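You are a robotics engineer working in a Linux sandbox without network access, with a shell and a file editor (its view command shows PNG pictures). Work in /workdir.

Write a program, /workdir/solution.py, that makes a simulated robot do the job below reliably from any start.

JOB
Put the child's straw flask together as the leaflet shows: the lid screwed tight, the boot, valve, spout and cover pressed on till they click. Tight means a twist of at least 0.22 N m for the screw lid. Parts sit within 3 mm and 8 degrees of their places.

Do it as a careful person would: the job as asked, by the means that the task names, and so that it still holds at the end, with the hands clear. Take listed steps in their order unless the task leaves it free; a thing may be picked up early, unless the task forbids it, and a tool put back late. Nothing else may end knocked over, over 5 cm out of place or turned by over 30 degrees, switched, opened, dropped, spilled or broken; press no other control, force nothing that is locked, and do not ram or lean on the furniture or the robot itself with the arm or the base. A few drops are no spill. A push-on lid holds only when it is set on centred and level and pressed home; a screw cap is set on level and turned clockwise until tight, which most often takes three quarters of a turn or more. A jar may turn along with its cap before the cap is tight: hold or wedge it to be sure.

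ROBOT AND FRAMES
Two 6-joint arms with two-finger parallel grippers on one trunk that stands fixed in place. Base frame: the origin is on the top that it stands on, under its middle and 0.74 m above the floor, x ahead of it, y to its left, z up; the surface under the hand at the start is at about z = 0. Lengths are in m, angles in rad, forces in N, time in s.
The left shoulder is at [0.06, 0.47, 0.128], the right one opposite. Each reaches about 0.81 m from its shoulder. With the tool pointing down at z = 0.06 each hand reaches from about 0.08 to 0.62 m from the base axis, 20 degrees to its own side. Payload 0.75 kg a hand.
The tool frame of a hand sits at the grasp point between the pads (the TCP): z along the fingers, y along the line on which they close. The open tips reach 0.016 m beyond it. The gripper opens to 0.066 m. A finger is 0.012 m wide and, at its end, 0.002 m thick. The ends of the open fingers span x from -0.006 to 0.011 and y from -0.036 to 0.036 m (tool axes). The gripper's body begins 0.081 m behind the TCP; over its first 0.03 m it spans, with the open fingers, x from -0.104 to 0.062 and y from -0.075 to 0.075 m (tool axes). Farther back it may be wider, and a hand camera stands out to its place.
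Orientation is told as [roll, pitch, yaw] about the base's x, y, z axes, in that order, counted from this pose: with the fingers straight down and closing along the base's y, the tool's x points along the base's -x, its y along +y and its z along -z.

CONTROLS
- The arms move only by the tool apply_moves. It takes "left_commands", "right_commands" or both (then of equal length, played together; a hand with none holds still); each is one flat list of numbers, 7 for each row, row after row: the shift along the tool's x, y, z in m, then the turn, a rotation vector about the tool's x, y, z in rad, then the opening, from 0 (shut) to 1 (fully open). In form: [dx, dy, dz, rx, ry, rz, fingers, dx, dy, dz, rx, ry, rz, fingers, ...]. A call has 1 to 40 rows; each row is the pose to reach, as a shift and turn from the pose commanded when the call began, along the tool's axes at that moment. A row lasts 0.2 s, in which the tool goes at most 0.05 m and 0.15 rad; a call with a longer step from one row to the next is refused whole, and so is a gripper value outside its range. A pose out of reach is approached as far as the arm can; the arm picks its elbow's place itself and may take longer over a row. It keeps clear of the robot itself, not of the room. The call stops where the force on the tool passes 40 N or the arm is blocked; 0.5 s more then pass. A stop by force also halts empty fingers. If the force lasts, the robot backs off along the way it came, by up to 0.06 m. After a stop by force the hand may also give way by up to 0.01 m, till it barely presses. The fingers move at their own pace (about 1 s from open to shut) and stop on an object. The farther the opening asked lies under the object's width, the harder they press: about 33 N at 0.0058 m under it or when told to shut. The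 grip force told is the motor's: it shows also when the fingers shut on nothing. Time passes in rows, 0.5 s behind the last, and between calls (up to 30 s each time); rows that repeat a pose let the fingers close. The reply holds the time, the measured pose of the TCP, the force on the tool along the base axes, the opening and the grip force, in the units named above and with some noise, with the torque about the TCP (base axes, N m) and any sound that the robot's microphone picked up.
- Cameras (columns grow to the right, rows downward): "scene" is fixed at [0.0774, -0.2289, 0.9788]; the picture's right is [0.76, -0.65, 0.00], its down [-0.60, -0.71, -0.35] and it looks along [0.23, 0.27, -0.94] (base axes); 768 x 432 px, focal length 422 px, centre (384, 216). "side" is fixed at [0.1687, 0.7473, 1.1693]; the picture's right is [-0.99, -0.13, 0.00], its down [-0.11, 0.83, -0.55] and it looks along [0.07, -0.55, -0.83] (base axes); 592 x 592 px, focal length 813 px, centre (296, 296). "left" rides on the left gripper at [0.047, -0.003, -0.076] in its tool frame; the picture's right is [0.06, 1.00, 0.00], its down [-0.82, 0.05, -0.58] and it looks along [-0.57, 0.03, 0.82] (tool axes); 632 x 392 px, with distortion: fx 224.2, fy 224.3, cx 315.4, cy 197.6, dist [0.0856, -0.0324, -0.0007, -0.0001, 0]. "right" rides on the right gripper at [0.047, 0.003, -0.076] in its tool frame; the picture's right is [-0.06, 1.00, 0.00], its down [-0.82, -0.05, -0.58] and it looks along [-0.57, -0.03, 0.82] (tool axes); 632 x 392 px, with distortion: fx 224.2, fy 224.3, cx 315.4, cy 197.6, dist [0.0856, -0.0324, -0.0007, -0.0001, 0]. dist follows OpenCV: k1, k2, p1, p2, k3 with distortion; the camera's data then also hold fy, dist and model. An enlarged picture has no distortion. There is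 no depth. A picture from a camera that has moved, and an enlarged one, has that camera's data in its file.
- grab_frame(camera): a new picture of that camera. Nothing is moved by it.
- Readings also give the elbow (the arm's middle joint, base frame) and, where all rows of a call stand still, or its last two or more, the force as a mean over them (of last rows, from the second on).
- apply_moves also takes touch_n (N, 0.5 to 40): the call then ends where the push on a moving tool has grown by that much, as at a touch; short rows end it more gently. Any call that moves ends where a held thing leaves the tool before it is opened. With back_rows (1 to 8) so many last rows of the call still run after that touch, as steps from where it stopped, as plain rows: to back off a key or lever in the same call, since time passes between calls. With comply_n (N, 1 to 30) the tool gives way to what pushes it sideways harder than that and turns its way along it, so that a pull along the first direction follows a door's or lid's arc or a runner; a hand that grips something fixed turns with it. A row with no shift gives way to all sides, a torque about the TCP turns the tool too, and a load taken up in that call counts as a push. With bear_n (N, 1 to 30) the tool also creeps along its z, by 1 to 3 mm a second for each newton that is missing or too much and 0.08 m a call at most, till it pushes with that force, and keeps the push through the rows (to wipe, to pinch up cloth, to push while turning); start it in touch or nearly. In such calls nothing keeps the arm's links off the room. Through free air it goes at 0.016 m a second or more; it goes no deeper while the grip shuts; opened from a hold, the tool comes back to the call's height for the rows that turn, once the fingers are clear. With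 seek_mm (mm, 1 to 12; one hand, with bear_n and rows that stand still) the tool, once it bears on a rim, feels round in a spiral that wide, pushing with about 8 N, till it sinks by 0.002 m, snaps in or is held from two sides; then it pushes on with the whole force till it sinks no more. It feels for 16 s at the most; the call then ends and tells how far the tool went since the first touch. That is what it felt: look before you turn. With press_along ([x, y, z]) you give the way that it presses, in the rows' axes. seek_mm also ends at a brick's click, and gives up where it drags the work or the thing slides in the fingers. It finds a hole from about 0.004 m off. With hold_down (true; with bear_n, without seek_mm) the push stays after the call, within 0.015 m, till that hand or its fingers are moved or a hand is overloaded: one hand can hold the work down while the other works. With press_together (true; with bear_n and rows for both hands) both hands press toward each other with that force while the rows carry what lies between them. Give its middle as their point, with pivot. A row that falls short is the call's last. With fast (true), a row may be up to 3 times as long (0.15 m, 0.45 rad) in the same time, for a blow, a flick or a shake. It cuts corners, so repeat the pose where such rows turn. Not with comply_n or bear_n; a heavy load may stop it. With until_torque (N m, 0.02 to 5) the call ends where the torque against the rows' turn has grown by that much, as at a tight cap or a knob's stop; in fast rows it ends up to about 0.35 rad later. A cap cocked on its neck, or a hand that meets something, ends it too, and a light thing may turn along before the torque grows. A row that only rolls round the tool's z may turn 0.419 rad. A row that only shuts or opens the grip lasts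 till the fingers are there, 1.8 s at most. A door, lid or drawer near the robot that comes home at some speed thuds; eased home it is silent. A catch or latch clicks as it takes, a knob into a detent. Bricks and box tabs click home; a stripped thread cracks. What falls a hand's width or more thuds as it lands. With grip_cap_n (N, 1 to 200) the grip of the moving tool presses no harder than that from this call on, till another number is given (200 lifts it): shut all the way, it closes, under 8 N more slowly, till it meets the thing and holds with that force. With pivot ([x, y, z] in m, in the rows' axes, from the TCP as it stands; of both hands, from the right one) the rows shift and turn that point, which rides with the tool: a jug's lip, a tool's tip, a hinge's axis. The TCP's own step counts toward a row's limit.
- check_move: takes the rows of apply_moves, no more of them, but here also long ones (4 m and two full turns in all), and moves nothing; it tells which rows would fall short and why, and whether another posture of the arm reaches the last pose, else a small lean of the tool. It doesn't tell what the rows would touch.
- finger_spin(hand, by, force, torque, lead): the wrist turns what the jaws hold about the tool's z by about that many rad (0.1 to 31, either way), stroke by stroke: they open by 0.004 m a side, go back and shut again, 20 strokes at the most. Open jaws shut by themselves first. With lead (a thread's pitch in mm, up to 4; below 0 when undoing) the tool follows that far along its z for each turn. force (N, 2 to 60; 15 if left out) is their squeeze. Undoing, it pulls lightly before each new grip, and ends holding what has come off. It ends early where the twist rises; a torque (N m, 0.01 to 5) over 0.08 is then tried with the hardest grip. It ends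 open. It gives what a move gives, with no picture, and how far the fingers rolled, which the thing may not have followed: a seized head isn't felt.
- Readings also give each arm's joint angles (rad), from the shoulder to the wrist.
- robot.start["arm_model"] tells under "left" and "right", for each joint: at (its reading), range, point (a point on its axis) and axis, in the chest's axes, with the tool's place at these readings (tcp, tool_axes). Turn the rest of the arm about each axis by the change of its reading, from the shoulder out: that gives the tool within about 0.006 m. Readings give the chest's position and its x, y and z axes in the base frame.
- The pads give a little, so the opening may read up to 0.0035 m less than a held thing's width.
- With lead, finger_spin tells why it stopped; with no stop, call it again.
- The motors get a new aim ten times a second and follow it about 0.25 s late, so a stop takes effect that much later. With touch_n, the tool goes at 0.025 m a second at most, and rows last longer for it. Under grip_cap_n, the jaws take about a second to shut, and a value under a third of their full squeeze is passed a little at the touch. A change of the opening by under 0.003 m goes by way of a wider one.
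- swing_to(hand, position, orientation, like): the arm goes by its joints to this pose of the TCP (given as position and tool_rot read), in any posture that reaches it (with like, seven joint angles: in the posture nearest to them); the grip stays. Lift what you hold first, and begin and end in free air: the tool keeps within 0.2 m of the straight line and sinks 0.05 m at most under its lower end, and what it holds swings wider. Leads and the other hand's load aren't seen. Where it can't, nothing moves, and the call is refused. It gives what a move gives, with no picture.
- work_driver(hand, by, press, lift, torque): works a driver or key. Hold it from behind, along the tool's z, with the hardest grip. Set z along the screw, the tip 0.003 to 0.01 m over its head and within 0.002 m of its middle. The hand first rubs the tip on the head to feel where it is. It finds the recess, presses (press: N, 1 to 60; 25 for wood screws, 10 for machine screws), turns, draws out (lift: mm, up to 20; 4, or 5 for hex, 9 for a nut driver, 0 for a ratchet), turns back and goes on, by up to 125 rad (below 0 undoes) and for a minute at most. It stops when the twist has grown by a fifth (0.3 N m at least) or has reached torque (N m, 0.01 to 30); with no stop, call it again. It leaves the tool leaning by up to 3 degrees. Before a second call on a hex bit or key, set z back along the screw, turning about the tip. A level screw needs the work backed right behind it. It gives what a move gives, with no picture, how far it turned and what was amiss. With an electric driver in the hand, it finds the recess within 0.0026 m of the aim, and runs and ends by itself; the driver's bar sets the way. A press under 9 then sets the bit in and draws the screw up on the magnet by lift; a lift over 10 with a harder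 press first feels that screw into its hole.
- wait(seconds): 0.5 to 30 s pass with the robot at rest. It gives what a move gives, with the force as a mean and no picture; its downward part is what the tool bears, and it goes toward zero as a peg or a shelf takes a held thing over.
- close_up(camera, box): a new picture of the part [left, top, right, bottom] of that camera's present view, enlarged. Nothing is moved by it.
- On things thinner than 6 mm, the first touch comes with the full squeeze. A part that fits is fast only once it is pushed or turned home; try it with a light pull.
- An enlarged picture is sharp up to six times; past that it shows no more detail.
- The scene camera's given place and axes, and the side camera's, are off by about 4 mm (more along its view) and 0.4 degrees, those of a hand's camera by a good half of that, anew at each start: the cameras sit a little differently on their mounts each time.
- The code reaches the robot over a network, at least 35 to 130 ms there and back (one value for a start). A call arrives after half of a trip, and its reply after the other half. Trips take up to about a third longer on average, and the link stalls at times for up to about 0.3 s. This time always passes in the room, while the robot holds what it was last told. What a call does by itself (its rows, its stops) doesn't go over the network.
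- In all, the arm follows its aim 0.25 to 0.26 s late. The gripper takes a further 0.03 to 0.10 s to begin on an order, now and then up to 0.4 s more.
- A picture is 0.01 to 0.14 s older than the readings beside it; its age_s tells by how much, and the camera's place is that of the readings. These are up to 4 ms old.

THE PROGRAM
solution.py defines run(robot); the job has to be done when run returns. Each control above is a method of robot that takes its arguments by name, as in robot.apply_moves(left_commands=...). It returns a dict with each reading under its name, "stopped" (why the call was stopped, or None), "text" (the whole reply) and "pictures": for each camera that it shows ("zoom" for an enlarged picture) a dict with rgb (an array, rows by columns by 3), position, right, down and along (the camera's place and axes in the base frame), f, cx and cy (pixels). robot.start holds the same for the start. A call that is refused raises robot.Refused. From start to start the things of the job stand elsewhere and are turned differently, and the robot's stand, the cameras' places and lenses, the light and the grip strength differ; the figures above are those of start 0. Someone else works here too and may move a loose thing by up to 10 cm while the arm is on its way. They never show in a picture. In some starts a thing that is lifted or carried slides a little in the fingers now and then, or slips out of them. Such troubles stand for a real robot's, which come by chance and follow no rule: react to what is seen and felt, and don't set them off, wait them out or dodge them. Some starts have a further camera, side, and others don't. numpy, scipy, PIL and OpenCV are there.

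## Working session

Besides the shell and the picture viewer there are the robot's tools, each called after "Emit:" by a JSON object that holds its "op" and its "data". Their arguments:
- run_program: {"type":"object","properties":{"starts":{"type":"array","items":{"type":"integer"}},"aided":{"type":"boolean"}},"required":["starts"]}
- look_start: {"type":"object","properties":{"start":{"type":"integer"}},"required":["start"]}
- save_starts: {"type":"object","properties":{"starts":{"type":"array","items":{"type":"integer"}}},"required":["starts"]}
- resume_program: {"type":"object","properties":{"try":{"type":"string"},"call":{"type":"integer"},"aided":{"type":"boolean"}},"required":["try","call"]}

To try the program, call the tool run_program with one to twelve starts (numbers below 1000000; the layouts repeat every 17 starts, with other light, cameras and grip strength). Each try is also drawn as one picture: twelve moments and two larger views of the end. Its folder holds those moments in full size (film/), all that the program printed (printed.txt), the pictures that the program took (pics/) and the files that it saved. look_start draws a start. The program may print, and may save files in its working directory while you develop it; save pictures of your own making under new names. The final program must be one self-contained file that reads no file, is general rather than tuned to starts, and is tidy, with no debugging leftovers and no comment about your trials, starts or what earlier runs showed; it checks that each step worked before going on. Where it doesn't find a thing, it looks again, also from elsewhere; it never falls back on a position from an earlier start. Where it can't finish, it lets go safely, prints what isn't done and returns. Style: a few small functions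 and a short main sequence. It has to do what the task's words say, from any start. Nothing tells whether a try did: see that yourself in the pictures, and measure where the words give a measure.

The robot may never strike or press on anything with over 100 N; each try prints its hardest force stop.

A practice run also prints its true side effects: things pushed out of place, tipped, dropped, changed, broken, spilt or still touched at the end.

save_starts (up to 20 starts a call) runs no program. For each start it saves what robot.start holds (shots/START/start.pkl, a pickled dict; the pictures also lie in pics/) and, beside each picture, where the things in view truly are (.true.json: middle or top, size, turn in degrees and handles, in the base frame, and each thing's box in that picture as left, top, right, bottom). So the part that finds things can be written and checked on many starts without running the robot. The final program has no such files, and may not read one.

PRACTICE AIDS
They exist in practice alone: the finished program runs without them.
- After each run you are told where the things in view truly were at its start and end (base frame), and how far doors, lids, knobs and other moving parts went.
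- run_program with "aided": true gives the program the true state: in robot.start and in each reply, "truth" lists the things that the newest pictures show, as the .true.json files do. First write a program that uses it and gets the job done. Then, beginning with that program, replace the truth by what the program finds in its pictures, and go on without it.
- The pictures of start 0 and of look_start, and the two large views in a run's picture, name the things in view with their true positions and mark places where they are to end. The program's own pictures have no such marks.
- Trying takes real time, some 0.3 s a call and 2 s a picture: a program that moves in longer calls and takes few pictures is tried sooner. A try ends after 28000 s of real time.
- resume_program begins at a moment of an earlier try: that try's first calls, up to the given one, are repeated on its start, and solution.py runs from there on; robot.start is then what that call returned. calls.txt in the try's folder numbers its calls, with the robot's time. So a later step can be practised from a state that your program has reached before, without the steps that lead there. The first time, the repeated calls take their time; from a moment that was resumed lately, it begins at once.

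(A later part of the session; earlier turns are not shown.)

View /workdir/tmp/a.png

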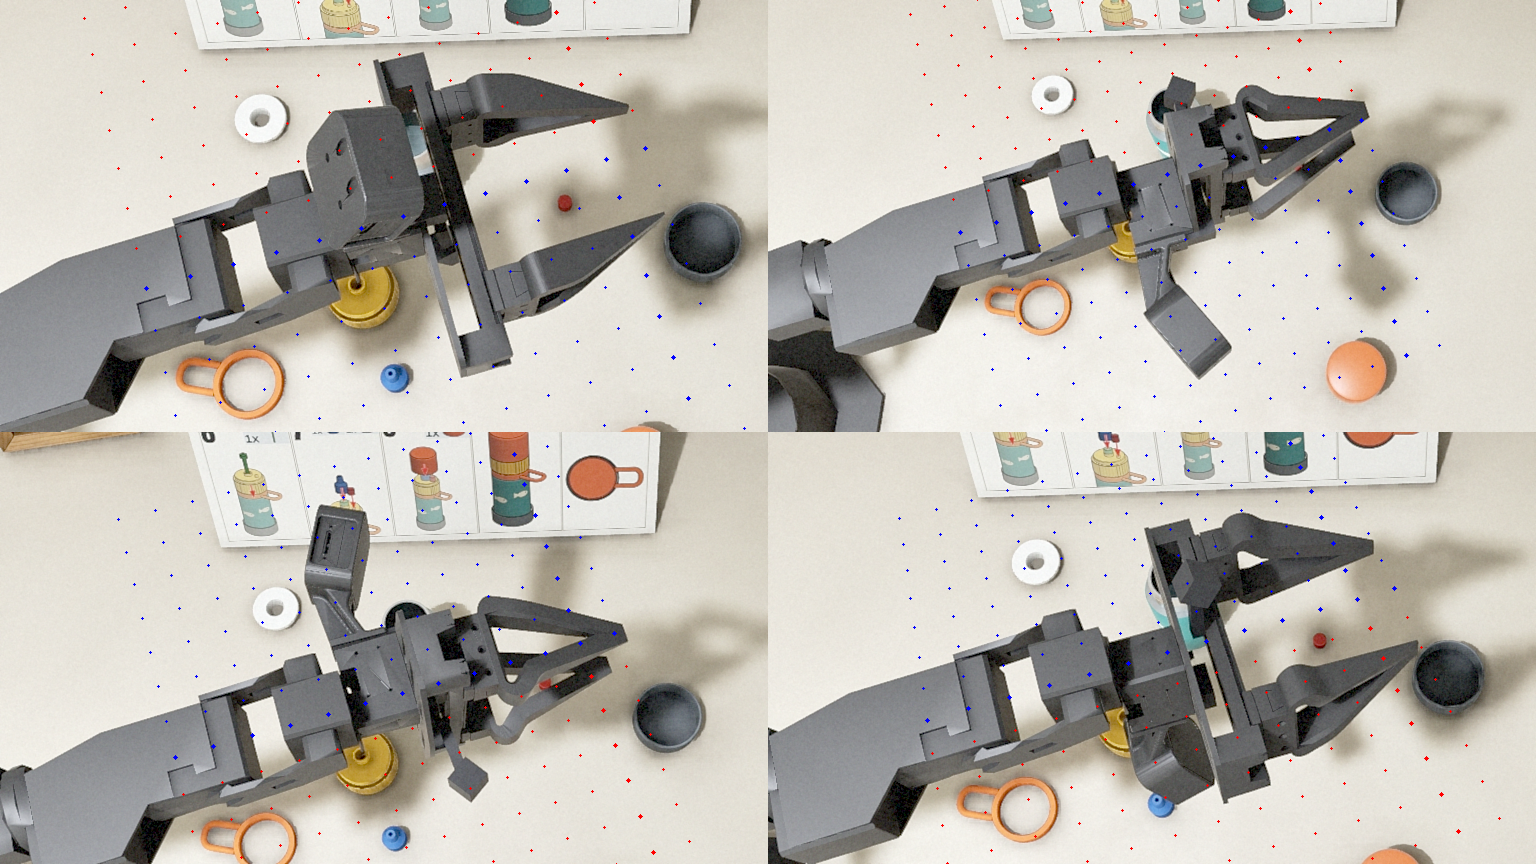

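```bash
cd /workdir && ls && ls src dev && wc -l src/*.py dev/*.py
```

```text
dev
mont.py
pics
runs
shots
solution.py
src
start0
tmp
dev:
__pycache__
base.py
build.py
bundle.py
bundle2.py
data.py
dbg.py
flask.py
harness.py
prof.py
tr.py
v2.py
vis.py
x1.py

src:
a_head.py
b_shapes.py
c_vision.py
d_arm.py
e_hand.py
f_room.py
    42 src/a_head.py
   103 src/b_shapes.py
   204 src/c_vision.py
   162 src/d_arm.py
   127 src/e_hand.py
    93 src/f_room.py
    65 dev/base.py
     4 dev/build.py
    47 dev/bundle.py
    48 dev/bundle2.py
     8 dev/data.py
     7 dev/dbg.py
   732 dev/flask.py
     9 dev/harness.py
    18 dev/prof.py
    18 dev/tr.py
   113 dev/v2.py
   111 dev/vis.py
    74 dev/x1.py
  1985 total
```

```bash
cd /workdir && cat src/a_head.py src/b_shapes.py src/c_vision.py
```

```text
"""Assemble a child's straw flask: boot, flask, ring, seal, lid, straw, spout, valve, cover."""
import cv2
import numpy as np
from scipy.spatial.transform import Rotation

UP = np.array([0., 0., 1.])
LEVEL = np.eye(3)


class Trouble(Exception):
    """A step did not work out."""


def unit(v):
    return v / (np.linalg.norm(v, axis=-1, keepdims=True) + 1e-12)


def turn(v):
    return Rotation.from_rotvec(v).as_matrix()


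def angle(R):
    return Rotation.from_matrix(R).as_rotvec()


def ry(a):
    return np.array([[np.cos(a), 0, np.sin(a)], [0, 1, 0], [-np.sin(a), 0, np.cos(a)]])


def rz(a):
    return np.array([[np.cos(a), -np.sin(a), 0], [np.sin(a), np.cos(a), 0], [0, 0, 1]])


def ramp(x, low, high):
    return np.clip((x - low) / (high - low), 0, 1)


def between(a, b):
    """The shortest rotation that takes the direction a to the direction b."""
    axis = np.cross(a, b)
    return turn(unit(axis) * np.arctan2(np.linalg.norm(axis), a @ b))


# ---------------------------------------------------------------- the parts

class Shape:
    """A turned body: stretches from (radius, height) to (radius, height), each with its colour."""

    def __init__(self, stretches, tints):
        self.stretches, self.tints = np.array(stretches), np.array([*tints, ''])
        self.starts, self.steps = self.stretches[:, 0], self.stretches[:, 1] - self.stretches[:, 0]
        self.corners = np.unique(self.stretches.reshape(-1, 2).round(5), axis=0)
        self.radius, self.height = self.corners.max(0)

    def topped(self, other, height):
        """This shape with another on it at this height, without what no view from above shows."""
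        whole = Shape([*self.stretches, *(other.stretches + [0, height])], [*self.tints[:-1], *other.tints[:-1]])
        r, z = np.vstack([whole.starts + whole.steps * t for t in (.05, .5, .95)]).T
        eyes = np.array([(x, 0, .3) for x in (-.15, -.03, .03, .3, 1)])
        met = np.hstack([whole.hit(0 * UP, LEVEL, eye, unit(np.column_stack([r, 0 * r, z]) - eye))[1] for eye in eyes])
        keep = np.union1d(met[met >= 0], 0)
        return Shape(whole.stretches[keep], whole.tints[keep])

    def hit(self, o, R, eye, rays):
        """How far each ray from the eye goes to the part at (o, R), and the stretch it meets (-1: none)."""
        p, d = (eye - o) @ R, rays @ R
        (r0, z0), (dr, dz) = self.starts.T, self.steps.T
        dz = np.where(abs(dz) < 1e-5, 1e-5, dz)
        s0, s1 = (p[2] - z0) / dz, d[:, 2:] / dz
        a0, a1 = r0 + dr * s0, dr * s1
        a = (d[:, :2] ** 2).sum(1)[:, None] - a1 * a1 + 1e-18
        b = (d[:, :2] @ p[:2])[:, None] - a0 * a1
        disc = b * b - a * (p[:2] @ p[:2] - a0 * a0)
        t = (np.sqrt(abs(disc)) * np.array([1, -1])[:, None, None] - b) / a
        t = np.where((disc > 0) & (t > 0) & (abs(s0 + s1 * t - .5) <= .5), t, 9.).min(0)
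        return t.min(1), np.where(t.min(1) < 9, t.argmin(1), -1)

    def contours(self, o, R, eye, spacing):
        """Points and tangents on the part's circles and on the outlines of its walls."""
        e = (eye - o) @ R
        facing, rows = np.arctan2(e[1], e[0]), []
        for r, z in self.corners:
            n = int(np.clip(2 * np.pi * r / spacing, 16, 120)) * (r > 0)
            rows += [(facing + 2 * np.pi * k / n, r, z, 0, 1, 0) for k in range(n)]
        for (r, z), (dr, dz) in zip(self.starts, self.steps):
            c = (r + dr / dz * (e[2] - z)) / np.hypot(*e[:2]) if dz > 1e-4 else 2
            n = int(np.hypot(dr, dz) / spacing) * (abs(c) < 1)
            rows += [(facing + side * np.arccos(c), r + dr * (k + .5) / n, z + dz * (k + .5) / n, dr, 0, dz)
                     for k in range(n) for side in (1, -1)]
        a, r, z, out, around, up = np.array(rows).T
        c, s = np.cos(a), np.sin(a)
        tangents = np.column_stack([out * c - around * s, out * s + around * c, up])
        return np.column_stack([r * c, r * s, z]) @ R.T + o, unit(tangents) @ R.T

    def edges(self, o, R, pic, veil=None, spacing=8):
        """The edges that pic would show: points, pixels, pixel normals and the colours on either side."""
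        eye = pic['position']
        pixel = np.linalg.norm(o + R[:, 2] * self.height / 2 - eye) / pic['f']
        P, T = self.contours(o, R, eye, spacing * pixel)
        side = unit(np.cross(T, P - eye))
        (ta, a), (tb, b) = (self.hit(o, R, eye, unit(P + side * g - eye)) for g in (4e-5, -4e-5))
        plus, minus, n = self.tints[a], self.tints[b], unit(self.steps)
        seen = (abs(ta - tb) > .003) | ((n[a] * n[b]).sum(1) < .85) | (plus != minus)
        seen &= (np.maximum(ta, tb) > np.linalg.norm(P - eye, axis=1) - 6e-4) & (np.maximum(a, b) >= 0)
        seen &= in_view(pic, project(pic, P), 3)
        if veil:
            seen[seen] = ~veil(P[seen])
        P, T, side, plus, minus = (x[seen] for x in (P, T, side, plus, minus))
        wide_plus, wide_minus = (self.tints[self.hit(o, R, eye, unit(P + side * g * spacing * pixel - eye))[1]] for g in (.6, -.6))
        uv = project(pic, P)
        N = unit(project(pic, P + T * 1e-4) - uv)[:, ::-1] * [1, -1]
        N *= np.sign(((project(pic, P + side * 1e-4) - uv) * N).sum(1))[:, None]
        return dict(P=P, uv=uv, N=N, plus=plus, minus=minus, border=(plus != minus) & (wide_plus == plus) & (wide_minus == minus))

    def hull(self, o, R):
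        a = np.linspace(0, 2 * np.pi, 16, endpoint=False)
        return np.array([(r * np.cos(b), r * np.sin(b), z) for r, z in self.corners for b in a]) @ R.T + o


def turned(*outline):
    """A shape from its outline as (radius, height) in mm, each run of corners led by its colour."""
    corners, tints = [], []
    for item in outline:
        if isinstance(item, str):
            tint = item
        else:
            corners.append(np.array(item) / 1000)
            tints.append(tint)
    return Shape(list(zip(corners, corners[1:])), tints[1:])


SHAPES = dict(
    boot=turned('dark', (0, 0), (30, 0), (31, 1), (31, 21.6), (30.6, 22), (29.4, 22), (27.9, 18.3), (27.9, 4), (0, 4)),
    flask=turned('teal', (0, 0), (26.5, 0), (27.5, .6), (27.5, 87.7), (26.5, 90), 'steel', (20.1, 90), (20.1, 104.1),
                 (21.2, 104.9), (21.2, 114), (20.1, 114.8), (20.1, 116), (18.5, 116), 'black', (18.5, 5), (0, 5)),
    ring=turned('orange', (22.2, 0), (27.5, 0), (27.5, 9.3), (26.8, 10), (22.8, 10), (21.8, 9), (21.8, 1.1), (22.2, 0)),
    seal=turned('white', (7.3, 0), (15, 0), (16.9, 2), (16.9, 8.6), (21, 8.6), (21, 12), (8.8, 12), (7.3, 10), (7.3, 0)),
    lid=turned('yellow', (0, 0), (27, 0), (28, .9), (28, 24.3), (27.4, 25), (24.65, 25), (24.65, 30.5), (23.7, 32),
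               (7.2, 32), (7.2, 37.4), (6.6, 38), (5.35, 38), (3.9, 35.3), (3.9, 20), (0, 20)),
    straw=turned('green', (0, 0), (2.6, 0), (3.6, 2), (3.6, 121.3), (7, 121.3), (7, 129), (6.2, 130), (2.4, 130),
                 (2.4, 100), (0, 100)),
    spout=turned('blue', (0, 0), (10.5, 0), (10.5, 16), (5.5, 21), (5, 31), (4, 33), (2, 33), (2, 20), (0, 20)),
    valve=turned('red', (0, 0), (6, 0), (6, 11), (5, 12), (0, 12)),
    cover=turned('orange', (0, 0), (27, 0), (28, .8), (28, 42), (26.8, 46), (0, 46)))


# ---------------------------------------------------------------- seeing

HUES = dict(orange=(15, 13, .4), yellow=(43, 14, .62), red=(-2, 14, .5),      # hue, its spread, least saturation
            green=(118, 32, .3), teal=(175, 28, .22), blue=(218, 20, .5))
FINGER = np.array([(7.7, 0, 15.9), (7.7, 2, 15.9), (-2, 0, 15.9), (-2, 2, 15.9),      # one finger's corners, shut
                   (25.7, 6.5, -61), (25.7, 31, -61), (-26.7, 6.5, -61), (-26.7, 31, -61)]) / 1000


def project(pic, P):
    d = P - pic['position']
    z = np.maximum(d @ pic['along'], 1e-3)
    x, y = d @ pic['right'] / z, d @ pic['down'] / z
    k1, k2 = pic.get('dist', (0, 0))[:2]
    r2 = np.minimum(x * x + y * y, 3.)
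    k = 1 + k1 * r2 + k2 * r2 * r2
    return np.stack([pic['cx'] + pic['f'] * x * k, pic['cy'] + pic.get('fy', pic['f']) * y * k], -1)


def in_view(pic, uv, margin):
    return (uv > margin).all(-1) & (uv < np.array(pic['rgb'].shape[1::-1]) - margin - 1).all(-1)


def shrunk(pic, scale):
    small = {k: pic[k] for k in ('position', 'right', 'down', 'along', 'dist') if k in pic}
    small.update({k: pic[k] * scale for k in ('f', 'fy', 'cx', 'cy') if k in pic})
    small['rgb'] = cv2.resize(pic['rgb'], None, fx=scale, fy=scale, interpolation=cv2.INTER_AREA)
    return small


def layer(pic, tint):
    """How much each pixel has this tint, from 0 to 1; 'soft' is the smoothed picture itself."""
    if tint not in pic:
        im = cv2.GaussianBlur(pic['rgb'].astype(np.float32), (0, 0), .8)
        r, g, b = np.moveaxis(im, 2, 0)
        value, cool = im.max(2), (b + 3) / (r + 3)
        chroma = value - im.min(2)
        if tint in HUES:
            hue, spread, least = HUES[tint]
            off = abs((np.degrees(np.arctan2(1.732 * (g - b), 2 * r - g - b)) - hue + 180) % 360 - 180)
            im = ramp(off, spread + 6, spread - 2) * ramp(chroma / (value + 12) - least, -.1, .1) * ramp(chroma, 12, 25)
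        elif tint == 'dark':
            im = ramp(value, 115, 75) * ramp(cool, .82, .98)
        elif tint in ('black', 'finger'):
            im = ramp(value, 65, 35) if tint == 'black' else ramp(value, 160, 70)
        elif tint == 'white':
            im = ramp(cool - np.median(cool[value >= np.median(value)]), 0, .15) * ramp(value, 50, 90)
        elif tint != 'soft':
            im = 0 * value
        pic[tint] = im
    return pic[tint]


def search(pic, shape, o, R, spread, veil=None, depths=(1,)):
    """Slide the part's edges over the picture within spread of o; the best (score, place) at each depth."""
    eye, middle = pic['position'], o + R[:, 2] * shape.height / 2
    depth = (middle - eye) @ pic['along']
    small = shrunk(pic, min(1, 60 / (pic['f'] / depth * 2 * max(shape.radius, .014))))
    im = layer(small, 'soft')
    g = cv2.Sobel(im, -1, 1, 0, scale=1 / 8) + 1j * cv2.Sobel(im, -1, 0, 1, scale=1 / 8)
    g = (g * g).sum(2)
    g = g / (abs(g) + .25 * (im.mean(2) + 10))
    tints = sorted(set(shape.tints) - {'', 'steel'})
    maps = [g.real, g.imag] + [layer(small, t) for t in tints]
    reach = int(spread * small['f'] / depth) + 1
    stack = np.dstack([cv2.GaussianBlur(m.astype(np.float32), (0, 0), 1) for m in maps])
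    stack = cv2.copyMakeBorder(stack, *[reach + 4] * 4, cv2.BORDER_CONSTANT)
    matches = []
    for k in depths:
        at = o + (middle - eye) * (k - 1)
        e = shape.edges(at, R, small, veil, 3)
        if e['border'].sum() < 8:
            continue
        low = e['uv'].min(0).astype(int) - 4
        size = e['uv'].max(0).astype(int) + 5 - low
        stamp = np.zeros((size[1], size[0], len(maps)), np.float32)
        weight = np.where(e['border'], 1, .4)
        facing = (e['N'] @ [1, 1j]) ** 2 * weight / weight.sum()
        marks = [(0, 0, facing.real), (1, 0, facing.imag)] + [
            (2 + i, side * 2.5, side * e['border'] * (1. * (e['plus'] == t) - (e['minus'] == t)) / e['border'].sum() / 2)
            for i, t in enumerate(tints) for side in (1, -1)]
        for channel, out, values in marks:
            u, v = (e['uv'] + out * e['N'] - low).astype(int).T
            np.add.at(stamp[..., channel], (v, u), values)
        window = stack[low[1] + 4:, low[0] + 4:][:size[1] + 2 * reach, :size[0] + 2 * reach]
        _, score, _, (u, v) = cv2.minMaxLoc(cv2.matchTemplate(window, stamp, cv2.TM_CCORR))
        matches.append((score, at + ((u - reach) * pic['right'] + (v - reach) * pic['down']) * depth * k / small['f']))
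    return sorted(matches, key=lambda match: -match[0])


def across(image, e, t):
    """The image along each edge point's normal, at the offsets t."""
    at = (e['uv'][:, None] + e['N'][:, None] * t[:, None] - .5).astype(np.float32)
    return cv2.remap(image, at[..., 0], at[..., 1], cv2.INTER_LINEAR, borderMode=cv2.BORDER_REPLICATE)


def offsets(pic, e, reach):
    """How far from each expected edge point the picture has an edge, and how much to trust it."""
    t = np.arange(-1.5 * reach - 1, 1.5 * reach + 1.01, .5)
    im = across(layer(pic, 'soft'), e, t)
    edge = np.linalg.norm(np.gradient(im, t, axis=1), axis=2) / np.sqrt(im.mean((1, 2)) + 10)[:, None]
    gain = np.exp(-.5 * (t / reach) ** 2) * np.ones_like(edge)
    for tint in set(e['plus']) | set(e['minus']):
        rise = np.gradient(across(layer(pic, tint), e, t), t, axis=1) * (1. * (e['plus'] == tint) - (e['minus'] == tint))[:, None]
        gain *= 1 + 20 * np.clip(rise, 0, .15) * (reach > 3)
    peaks = (edge[:, 1:-1] >= edge[:, :-2]) & (edge[:, 1:-1] >= edge[:, 2:])
    k, i = np.argmax((np.sqrt(edge) * gain)[:, 1:-1] * peaks, 1) + 1, np.arange(len(edge))
    a, b, c = edge[i, k - 1], edge[i, k], edge[i, k + 1]
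    return (t[k] + np.clip(.25 * (a - c) / np.minimum(a - 2 * b + c, -1e-9), -.5, .5),
            ramp(b, .2, 1) * peaks[i, k - 1] * np.where(e['border'], 1, .4))


def slopes(pic, e):
    """Pixels that each edge point moves along its normal for a shift of one metre along x, y and z."""
    return np.column_stack([((project(pic, e['P'] + d) - e['uv']) * e['N']).sum(1) / 1e-5 for d in np.eye(3) * 1e-5])


def fit(pic, shape, o, R, lean, veil=None, reaches=(14, 14, 10, 7, 5, 3, 3, 2, 2)):
    """Bend the pose (o, R) of a part onto the picture's edges; lean is how far its axis may be off.

    Gives the share of its outline that was found, its pose, and the information matrix of
    (shift of o, turn about R's x and y).
    """
    axis, prior = R[:, 2], np.diag(1 / np.array([.02, .02, .02, lean, lean]) ** 2)
    for reach in reaches:
        e = shape.edges(o, R, pic, veil)
        if e['border'].sum() < 12:
            return 0, o, R, prior
        off, trust = offsets(pic, e, reach)
        g = slopes(pic, e)
        J = np.column_stack([g, np.cross(e['P'] - o, g) @ R[:, :2]])
        back, x = np.r_[0, 0, 0, np.cross(R[:, 2], axis) @ R[:, :2]], np.zeros(5)
        for width in (1, .6, .4, .3):
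            weighted = J.T * trust / (1 + ((off - J @ x) / (reach * width)) ** 2) ** 2 / (reach / 2 + .5) ** 2
            x = np.linalg.solve(weighted @ J + prior, weighted @ off + prior @ back)
        o, R = o + x[:3], turn(R[:, :2] @ x[3:]) @ R
    found = (abs(off - J @ x) < 1.2) & (trust > .1)
    return np.average(found, weights=np.where(e['border'], 1, .2)), o, R, weighted @ J


def locate(pic, shape, o, R, spread, depth_spread, lean, veil=None):
    """Search for a part about (o, R), at several depths and leans if need be, and give the best fit."""
    middle = o + R[:, 2] * shape.height / 2
    depth = min((end - pic['position']) @ pic['along'] for end in (o, o + R[:, 2] * shape.height))
    steps, starts = int(np.clip(depth_spread / depth / .03, 1, 5)), []
    leans = [(0, 0)] + [(k * np.cos(a), k * np.sin(a)) for k in (.025, .06, .1) if k < 2.5 * lean for a in np.arange(6) * 1.047]
    best = 0, o, R, None
    for i, tilt in enumerate(leans):
        tilted = turn(R[:, :2] @ tilt) @ R
        matches = search(pic, shape, middle - tilted[:, 2] * shape.height / 2, tilted, spread, veil, 1.03 ** np.arange(-steps, steps + 1))
        for _, at in matches[:1]:
            matches += search(pic, shape, at, tilted, .003, veil, (.985, 1, 1.015))[:1]
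        starts = sorted(starts + [(*match, tilted) for match in matches], key=lambda start: -start[0])
        if i in (0, len(leans) - 1):
            for _, at, axes in starts[:1] + [(0, o, R)] * (i == 0) + starts[1:4]:
                best = max(best, fit(pic, shape, at, axes, lean, veil), key=lambda result: result[0])
                if best[0] > .85:
                    return best
            starts = []
    return best


class Veil:
    """A test for the points that a hand's fingers, at (p, R), or other parts hide in a picture."""

    def __init__(self, pic, parts, p=None, R=None, opening=0):
        self.pic, self.parts, self.covered = pic, parts, np.zeros(pic['rgb'].shape[:2], np.uint8)
        for side in (1, -1) if p is not None else ():
            hull = cv2.convexHull(project(pic, (FINGER + [0, opening / 2, 0]) * [1, side, 1] @ R.T + p).astype(np.int32))
            cv2.fillConvexPoly(self.covered, hull, 1)
            cv2.polylines(self.covered, [hull], True, 1, int(.025 * pic['f']))

    def __call__(self, P):
        pic, eye = self.pic, self.pic['position']
        u, v = np.clip(project(pic, P), 0, np.array(self.covered.shape[::-1]) - 1).astype(int).T
        hidden = self.covered[v, u] > 0
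        for part in self.parts:
            for way in (pic['right'], -pic['right'], pic['down'], -pic['down']):
                reach = part.shape.hit(part.o, part.R, eye, unit(P + way * .0008 - eye))[0]
                hidden |= reach < np.linalg.norm(P - eye, axis=1) - .001
        return hidden


def fingers_seen(pic, p, R, opening):
    """How far the fingers appear from where they are read, and the share of their outline found."""
    P, T, inside = [], [], []
    for side in (1, -1):
        corners = (FINGER + [0, opening / 2, 0]) * [1, side, 1] @ R.T + p
        for a, b, share in ((0, 2, .9), (2, 6, .35), (1, 5, .3)):
            for f in np.linspace(.1 * share, share, 10):
                P.append(corners[a] + f * (corners[b] - corners[a]))
                T.append(corners[b] - corners[a])
                inside.append(corners.mean(0))
    P, T, inside = np.array(P), np.array(T), np.array(inside)
    N = unit(project(pic, P + T * .01) - project(pic, P))[:, ::-1] * [1, -1]
    N *= np.sign(((project(pic, inside) - project(pic, P)) * N).sum(1))[:, None]
    shift = np.zeros(3)
    for reach in (10, 10, 7, 5, 3, 2, 2):
        e = dict(P=P + shift, uv=project(pic, P + shift), N=N, plus=np.full(len(P), 'finger'), minus=np.full(len(P), ''), border=True)
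        (off, trust), J = offsets(pic, e, reach), slopes(pic, e)
        weighted = J.T * trust / (1 + (off / reach) ** 2) ** 2
        shift += np.linalg.solve(weighted @ J + LEVEL / .003 ** 2, weighted @ off - shift / .003 ** 2)
    return shift, np.mean((abs(off) < .8) & (trust > .1))
```

```bash
cd /workdir && cat src/d_arm.py src/e_hand.py src/f_room.py
```

```text
# ---------------------------------------------------------------- one arm

SHOULDER = dict(left=np.array([.06, .47, .128]), right=np.array([.06, -.47, .128]))
SIGNS = dict(left=np.array([-1, 1, 1, -1, 1, -1]), right=np.ones(6))
UPPER_ARM, FOREARM, HAND = np.array([.06, 0, .3]), .3, .1997
CAMERA = np.array([.047, 0, -.076])
FULL_OPENING = .066
STIFFNESS = np.array([43, 265, 227, 10, 37, 10.4])         # of the joints, in N m per rad
LINK_DOUBT = np.array([[5, 3, 1.5, 6, 7, 12], [1, 1, 1, 11, 5, 10], [1, 1, 1, 3, 4, 8], [1, 1, 1, 11, 27, 35],
                       [1, 1, .5, 4, 10, 20], [.5, 1, 1, 9, 8, 40], [.7, .7, .7, 5, 5, 8]]).ravel() / 1000


def links(side, q, errors=None):
    """The frames of the arm's base and six links at joint angles q, each shifted and turned by its error."""
    p, R, frames = SHOULDER[side], LEVEL, []
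    chain = zip((LEVEL, rz(q[0]), ry(q[1]), ry(q[2]), rz(q[3]), ry(q[4]), rz(q[5])),
                (0 * UP, 0 * UP, UPPER_ARM, FOREARM * UP, 0 * UP, 0 * UP, HAND * UP))
    for i, (joint, link) in enumerate(chain):
        R = R @ joint
        p = p + R @ link
        if errors is not None:
            p, R = p + R @ errors[6 * i:6 * i + 3], R @ turn(errors[6 * i + 3:6 * i + 6])
        frames.append((p, R))
    return frames


def joints_for(side, p, R):
    """The joint angles that put the tool at (p, R), or None where it is out of reach."""
    w = p - HAND * R[:, 2] - SHOULDER[side]
    upper, slant = np.linalg.norm(UPPER_ARM), np.arctan2(UPPER_ARM[0], UPPER_ARM[2])
    c = (w @ w - upper ** 2 - FOREARM ** 2) / (2 * upper * FOREARM)
    if abs(c) > .995:
        return None
    waist, bend = np.arctan2(w[1], w[0]), np.arccos(c)
    lift = np.arctan2(np.hypot(w[0], w[1]), w[2]) - np.arctan2(FOREARM * np.sin(bend), upper + FOREARM * np.cos(bend))
    M = (rz(waist) @ ry(lift + bend)).T @ R
    way = np.copysign(1, M[0, 2])
    return np.array([waist, lift - slant, bend + slant, np.arctan2(way * M[1, 2], way * M[0, 2]),
                     way * np.arccos(np.clip(M[2, 2], -1, 1)), np.arctan2(way * M[2, 1], -way * M[2, 0])])


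def bearing(side, p):
    return np.arctan2(p[1] - SHOULDER[side][1], p[0] - SHOULDER[side][0])


def pointing(side, p, pitch=0., heading=0.):
    """The tool's axes at p: fingers down, leant away from the shoulder by pitch, then turned by heading."""
    return rz(bearing(side, p) + heading) @ ry(np.pi - pitch)


class Arm:
    """Moves one arm by its true pose: the read pose corrected by what its camera has taught it."""

    def __init__(self, robot, side):
        self.robot, self.side = robot, side
        self.errors, self.mount = np.zeros(len(LINK_DOUBT)), np.zeros(3)
        self.grip, self.heard = 1., ''
        self.sense(robot.start)
        self.aim = self.q + self.slack(self.q)[0]

    def sense(self, reply):
        side = self.side
        self.read = (np.array(reply[side + '_position']),
                     Rotation.from_euler('xyz', reply[side + '_tool_rot']).as_matrix() @ ry(np.pi))
        self.q = joints_for(side, *self.read)
        if self.q is None:
            self.q = np.delete(reply[side + '_joint angles'], 2) * SIGNS[side]
        self.opening, self.force = reply[side + '_opening'], np.array(reply[side + '_force'])
        self.torque, self.stopped = np.array(reply[side + '_wrist_torque']), reply.get('stopped')
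        self.heard += str(reply.get('heard', ''))
        return reply

    def pose(self, q=None):
        return links(self.side, self.q if q is None else q, self.errors)[-1]

    def solve(self, p, R):
        """The joint readings at which the tool truly is at (p, R)."""
        want_p, want_R = p, R
        for _ in range(4):
            q = joints_for(self.side, want_p, want_R)
            if q is None:
                raise Trouble('a place is out of reach')
            got_p, got_R = self.pose(q)
            want_p, want_R = want_p + p - got_p, R @ got_R.T @ want_R
        return q

    def slack(self, q):
        """How far each joint's aim lies from it at rest, and how far either way friction holds it."""
        band = .003 + .04 * np.linalg.norm((links(self.side, q)[3][0] - SHOULDER[self.side])[:2])
        return np.array([0, -band - .002, -.005, 0, -.002, 0]), np.array([.004, band, .009, .004, .005, .004]) * .7

    def send(self, aims, grip=None, **options):
        """Command these joint aims, one per row."""
        self.grip = self.grip if grip is None else grip
        for first in range(0, len(aims), 40):
            p0, R0 = links(self.side, self.aim)[-1]
            rows = []
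            for self.aim in aims[first:first + 40]:
                p, R = links(self.side, self.aim)[-1]
                rows += [*((p - p0) @ R0), *angle(R0.T @ R), self.grip]
            self.sense(self.robot.apply_moves(**{self.side + '_commands': [float(x) for x in rows]}, **options))
            if self.stopped or 'bear_n' in options:
                self.aim = self.q + self.slack(self.q)[0]
                return

    def follow(self, path, grip=None):
        """Take the joints through path in free air, leading each by its friction."""
        last, aims = self.q, []
        lag, band = self.slack(last)
        lead = np.clip(self.aim - last - lag, -2.5 * band, 2.5 * band)
        self.aim = last + lag + lead
        for q in path:
            lag, band = self.slack(q)
            lead, last = np.clip(lead + 4 * (q - last), np.minimum(-band, lead), np.maximum(band, lead)), q
            aims.append(q + lag + lead)
        self.send(aims, grip)
        if self.stopped:
            raise Trouble(f'the {self.side} arm was stopped: {self.stopped}')

    def line(self, p, R, step=.025):
        """Joint waypoints on the straight way to (p, R)."""
        p0, R0 = self.pose()
        v = angle(R @ R0.T)
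        n = int(max(np.linalg.norm(p - p0) / step, np.linalg.norm(v) / .1)) + 1
        return [self.solve(p0 + (p - p0) * t, turn(v * t) @ R0) for t in np.arange(1, n + 1) / n]

    def glide(self, p, R, step=.025, grip=None):
        self.follow(self.line(p, R, step), grip)

    def miss(self, p, R, point):
        """How far a point that rides with the tool is from where the pose (p, R) would put it."""
        now_p, now_R = self.pose()
        return p + R @ point - now_p - now_R @ point

    def settle(self, p, R, point=0 * UP, within=.0005, height=.0015, tries=8):
        """Creep to (p, R) until the point is within so much of its place, sideways and in height."""
        for _ in range(tries):
            miss = self.miss(p, R, point)
            trace('miss', (miss * 1e3).round(1), ((self.solve(p, R) - self.q) * 1e3).round(0), ((self.aim - self.q - self.slack(self.q)[0]) * 1e3).round(0))
            if np.hypot(*miss[:2]) < within and abs(miss[2]) < height and np.linalg.norm(angle(R @ self.pose()[1].T)) < .012:
                return True
            self.glide(p, R, .01)
        return False

    def strain(self, point, force):
        """How far the joints must aim beyond their place to push with this force at this point."""
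        frames = links(self.side, self.q)
        return np.array([R[:, k] @ np.cross(point - p, force) for (p, _), (_, R), k
                         in zip(frames, frames[1:], (2, 1, 1, 2, 1, 2))]) / STIFFNESS

    def press(self, point, newtons):
        """Push straight down at this point for a moment. True if something clicked."""
        rest, strain = self.q + self.slack(self.q)[0], self.strain(point, -UP * newtons)
        self.heard = ''
        self.send([rest + strain * share for share in (.3, .55, .75, .9, 1, 1, 1, 1, .6, .2)])
        return 'snap' in self.heard

    def fingers(self, opening, **options):
        """Open or shut the fingers to this width and wait for them."""
        self.send([self.aim] * 2, float(np.clip(opening / FULL_OPENING, 0, 1)), **options)


# ---------------------------------------------------------------- an arm with its camera

class Part:
    """A part with the place o of its foot and its axes R."""

    def __init__(self, name, o, R=LEVEL):
        self.name, self.shape, self.o, self.R = name, SHAPES[name], np.array(o, float), R
        self.loop = None

    def at(self, height):
        return self.o + self.R[:, 2] * height


def zoom_on(robot, camera, pic, points, margin):
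    """An enlarged picture of these points, which pic tells where to find; None if they are out of view."""
    size, uv = np.array(pic['rgb'].shape[1::-1]), project(pic, points)
    low, high = np.clip(uv.min(0) - margin, 0, size), np.clip(uv.max(0) + margin, 0, size)
    if (high - low).min() < 8:
        return None
    half = np.maximum((high - low) / 2, size / 12)
    middle = np.clip((low + high) / 2, half, size - half)
    return robot.close_up(camera=camera, box=[int(x) for x in np.r_[middle - half, middle + half]])['pictures']['zoom']


class Hand(Arm):
    """An arm that learns its link errors, with a Kalman filter, from the parts that it looks at."""

    def __init__(self, robot, side):
        super().__init__(robot, side)
        pic, (p, R) = robot.start['pictures'][side], self.read
        self.lens, self.eye, self.eye_axes = pic, (pic['position'] - p) @ R, R.T @ self.axes(pic)
        self.doubt = np.diag(np.r_[LINK_DOUBT, np.zeros(5)] ** 2)
        self.part = self.held = self.hold = None

    @staticmethod
    def axes(pic):
        return np.column_stack([pic['right'], pic['down'], pic['along']])

    def placed(self, pic, pose=None):
        """The picture with the camera's true place in it."""
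        p, R = pose or self.pose()
        right, down, along = (R @ self.eye_axes).T
        keep = {k: pic[k] for k in ('rgb', 'f', 'fy', 'cx', 'cy', 'dist') if k in pic}
        return dict(keep, position=p + R @ (self.eye + self.mount), right=right, down=down, along=along)

    def picture(self, points=None, margin=0):
        """A new picture, enlarged on the points if there are any."""
        pic = None if points is None else zoom_on(self.robot, self.side, self.placed(self.lens), points, margin)
        pic = pic or self.robot.grab_frame(camera=self.side)['pictures'][self.side]
        R = self.axes(pic) @ self.eye_axes.T
        q = joints_for(self.side, pic['position'] - R @ self.eye, turn(angle(R)))
        self.q = self.q if q is None else q
        return self.placed(pic)

    def seat_camera(self):
        """Find how the camera sits on the hand from where it sees the open fingers."""
        shift, found = fingers_seen(self.picture(), *self.pose(), self.opening)
        if found > .7:
            self.mount = self.mount - shift @ self.pose()[1]
        return found > .7

    def watch(self, part, sideways, height, lean):
        """Begin to follow a part whose pose is known within so much."""
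        self.part = part
        self.doubt[-5:], self.doubt[:, -5:] = 0, 0
        self.doubt += np.diag(np.r_[LINK_DOUBT * .05, sideways, sideways, height, lean, lean] ** 2)

    def sensitivity(self):
        """How the watched part's seen pose changes with the link errors and its own pose."""
        columns, o, across_axis = [], self.part.o, self.part.R[:, :2]
        for p, R in links(self.side, self.q, self.errors):
            columns += [np.r_[-axis, 0, 0] for axis in R.T]
            columns += [np.r_[-np.cross(axis, o - p), -axis @ across_axis] for axis in R.T]
        return np.column_stack(columns + list(np.eye(5)))

    def look(self, others=()):
        """Look at the watched part, which others may hide, and learn from it. True if it was seen."""
        part, H = self.part, self.sensitivity()
        expected = H @ self.doubt @ H.T
        top = np.column_stack([LEVEL, np.cross(part.R[:, :2].T, part.R[:, 2] * part.shape.height * .7).T])
        at_top, lean = top @ expected @ top.T, .004 + np.sqrt(expected[3:, 3:].trace())
        sight = part.at(part.shape.height) - self.placed(self.lens)['position']
        spread = .003 + 2.5 * np.sqrt(np.linalg.eigvalsh(at_top).max())
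        depth_spread = 3 / np.sqrt(unit(sight) @ np.linalg.solve(at_top, unit(sight)))
        pic = self.picture(part.shape.hull(part.o, part.R), 3 + spread / np.linalg.norm(sight) * self.lens['f'])
        veil = Veil(pic, [*others, self.carried()] if self.held else others, *self.pose(), self.opening)
        found, o, R, information = locate(pic, part.shape, part.o, part.R, spread, depth_spread, lean, veil)
        trace('look', self, part, pic, veil, found, o, R, spread, depth_spread, lean)
        if found < .6:
            return False
        change = np.r_[o - part.o, np.cross(part.R[:, 2], R[:, 2]) @ part.R[:, :2]]
        noise = np.linalg.inv(information + np.eye(5)) + np.diag([.0002, .0002, .0003, .003, .003]) ** 2
        inverse = np.linalg.inv(expected + noise)
        trace('chi', change @ inverse @ change)
        if change @ inverse @ change > 25:
            return False
        gain = self.doubt @ H.T @ inverse
        step, self.doubt = gain @ change, self.doubt - gain @ H @ self.doubt
        self.errors = self.errors + step[:-5]
        part.o, part.R = part.o + step[-5:-2], turn(part.R[:, :2] @ step[-2:]) @ part.R
        return True

    def carried(self, pose=None):
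        """The held part, at the place that it has with the tool at this pose."""
        (p, R), (o, axis) = pose or self.pose(), self.hold
        return Part(self.held.name, p + R @ o, between(UP, R @ axis))

    def take_hold(self, part, o, axis):
        p, R = self.pose()
        self.held, self.hold = part, ((o - p) @ R, axis @ R)

    def check_hold(self, spread=.012, lean=.04):
        """Measure how the held part sits in the fingers. True if it was seen there."""
        part = self.carried()
        pic = self.picture(part.shape.hull(part.o, part.R), 3 + spread * 6 * self.lens['f'])
        part, veil = self.carried(), Veil(pic, (), *self.pose(), self.opening)
        found, o, R, _ = locate(pic, part.shape, part.o, part.R, spread, spread, lean, veil)
        trace('hold', self, part, pic, veil, found, o, R, spread, spread, lean)
        if found > .6:
            self.take_hold(self.held, o, R[:, 2])
        return found > .6

    def tool_for(self, o, axis, R):
        """The tool pose, turned as little as can be from R, that puts the held part's foot at o along axis."""
        R = between(R @ self.hold[1], axis) @ R
        return o - R @ self.hold[0], R

# ---------------------------------------------------------------- keeping clear

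def block(xs, ys, zs):
    """Points 2 cm apart or closer that fill a box given in mm."""
    axes = [np.linspace(low, high, int(np.ceil((high - low) / 20)) + 1) / 1000 for low, high in (xs, ys, zs)]
    return np.stack(np.meshgrid(*axes), -1).reshape(-1, 3)


FINGER_POINTS = np.vstack([block(xs, ys, (z, z)) for xs, ys, z in (
    ((-2, 8), (0, 2), 16), ((-7, 11), (1, 8), 0), ((-13, 16), (3, 16), -20), ((-20, 22), (4, 35), -40), ((-27, 28), (6, 42), -60))])
BODY_POINTS = np.vstack([block((-45, 62), (-75, 75), (-81, -81)), block((-105, -45), (-35, 35), (-81, -81)),
                         block((-45, 65), (-80, 80), (-120, -120)), block((-135, -45), (-35, 35), (-120, -120)),
                         block((-60, 45), (-40, 40), (-160, -160)), block((-40, 40), (-40, 40), (-210, -210))])
POLE = (0, 0, .05, 2)                                      # posts are (x, y, radius, top)
BASES = [(.06, y, .105, .03) for y in (.47, -.47)] + [(.06, y, .07, .2) for y in (.47, -.47)]


class Room:
    """What stands on the table: the parts, and other things as posts and slanted boards."""

    def __init__(self):
        self.parts, self.posts, self.boards = {}, [POLE] + BASES, []

    def clearance(self, P, ignore=()):
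        """The least distance from the points P to anything but the ignored parts."""
        posts = self.posts + [(*part.o[:2], part.shape.radius, part.o[2] + part.shape.height)
                              for part in self.parts.values() if part not in ignore]
        x, y, radius, top = np.array(posts).T
        gaps = [np.maximum(np.hypot(P[:, :1] - x, P[:, 1:2] - y) - radius, P[:, 2:] - top).min()]
        gaps += [P[:, 2].min() + .005] + [(P @ normals.T - levels).max(1).min() for normals, levels in self.boards]
        return min(gaps)

    def gap(self, hand, p, R, opening, ignore=()):
        """The clearance of a hand at (p, R) with what it holds."""
        finger = FINGER_POINTS + [0, opening / 2, 0]
        P = [finger, finger * [1, -1, 1], BODY_POINTS]
        if hand.held:
            P.append(hand.held.shape.hull(hand.hold[0], between(UP, hand.hold[1])))
        return self.clearance(np.vstack(P) @ R.T + p, [*ignore, hand.held])


def reaches(side, p, R):
    """Whether the arm gets to (p, R) with some way to spare and with its elbow over the table."""
    q = joints_for(side, p, R)
    return (q is not None and abs(q[0]) < 2.6 and q[1] > -.75 and .5 < q[2] < 2.75 and -1.5 < q[4] < 2.1 and abs(q[4]) > .25
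            and abs(q[3]) < 1.2 and abs(q[5]) < 2.85 and np.sin(-q[1]) * abs(np.sin(q[0])) < .42)


def sweep(corners):
    """Joint waypoints through these postures."""
    path = []
    for a, b in zip(corners, corners[1:]):
        n = int(max(abs(b - a)[:3].sum() / .07, abs(b - a).sum() / .12)) + 1
        path += [a + (b - a) * t for t in np.arange(1, n + 1) / n]
    return path


def exits(hand, p, R):
    """Ways to leave the pose (p, R): up by some height, then perhaps in toward the shoulder, each with its cost."""
    out, way, ways = (p - SHOULDER[hand.side]) * [1, 1, 0], [], []
    for rise in np.arange(0, .3, .02):
        if rise and not reaches(hand.side, p + UP * rise, R):
            break
        way = way + [hand.solve(p + UP * rise, R)]
        ways.append((rise, way))
        for radius in (.42, .34, .26):
            inward = p + UP * rise - unit(out) * (np.linalg.norm(out) - radius)
            if np.linalg.norm(out) > radius + .03 and reaches(hand.side, inward, R):
                ways.append((rise + .15 * np.linalg.norm(out) - .15 * radius, way + [hand.solve(inward, R)]))
    return ways


def travel(room, hand, p, R):
    """Go up, across and down to (p, R), on the lowest way that keeps clear of everything."""
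    opening = hand.opening if hand.held else max(hand.opening, hand.grip * FULL_OPENING)
    (p0, R0), gaps = hand.pose(), {}

    def gap(q):
        if q.tobytes() not in gaps:
            gaps[q.tobytes()] = room.gap(hand, *hand.pose(q), opening)
        return gaps[q.tobytes()]

    ends = exits(hand, p0, R0), exits(hand, p, R)
    for need in (.025, .015, .007):
        rises, falls = ([(cost, way) for cost, way in ways if all(
            gap(q) > min(need, gap(way[0]) - .003) for q in sweep(way[-2:])) and gap(way[-1]) > need] for ways in ends)
        for _, rise, fall in sorted(((a + b, rise, fall) for a, rise in rises for b, fall in falls), key=lambda w: w[0])[:400]:
            across = sweep([rise[-1], fall[-1]])
            if all(gap(q) > need for q in across[len(across) // 2::-4] + across):
                trace('travel', hand, need, len(rise), len(fall))
                return hand.follow(sweep([hand.q] + rise[1:] + fall[::-1]))
    raise Trouble(f'the {hand.side} hand has no clear way')
```

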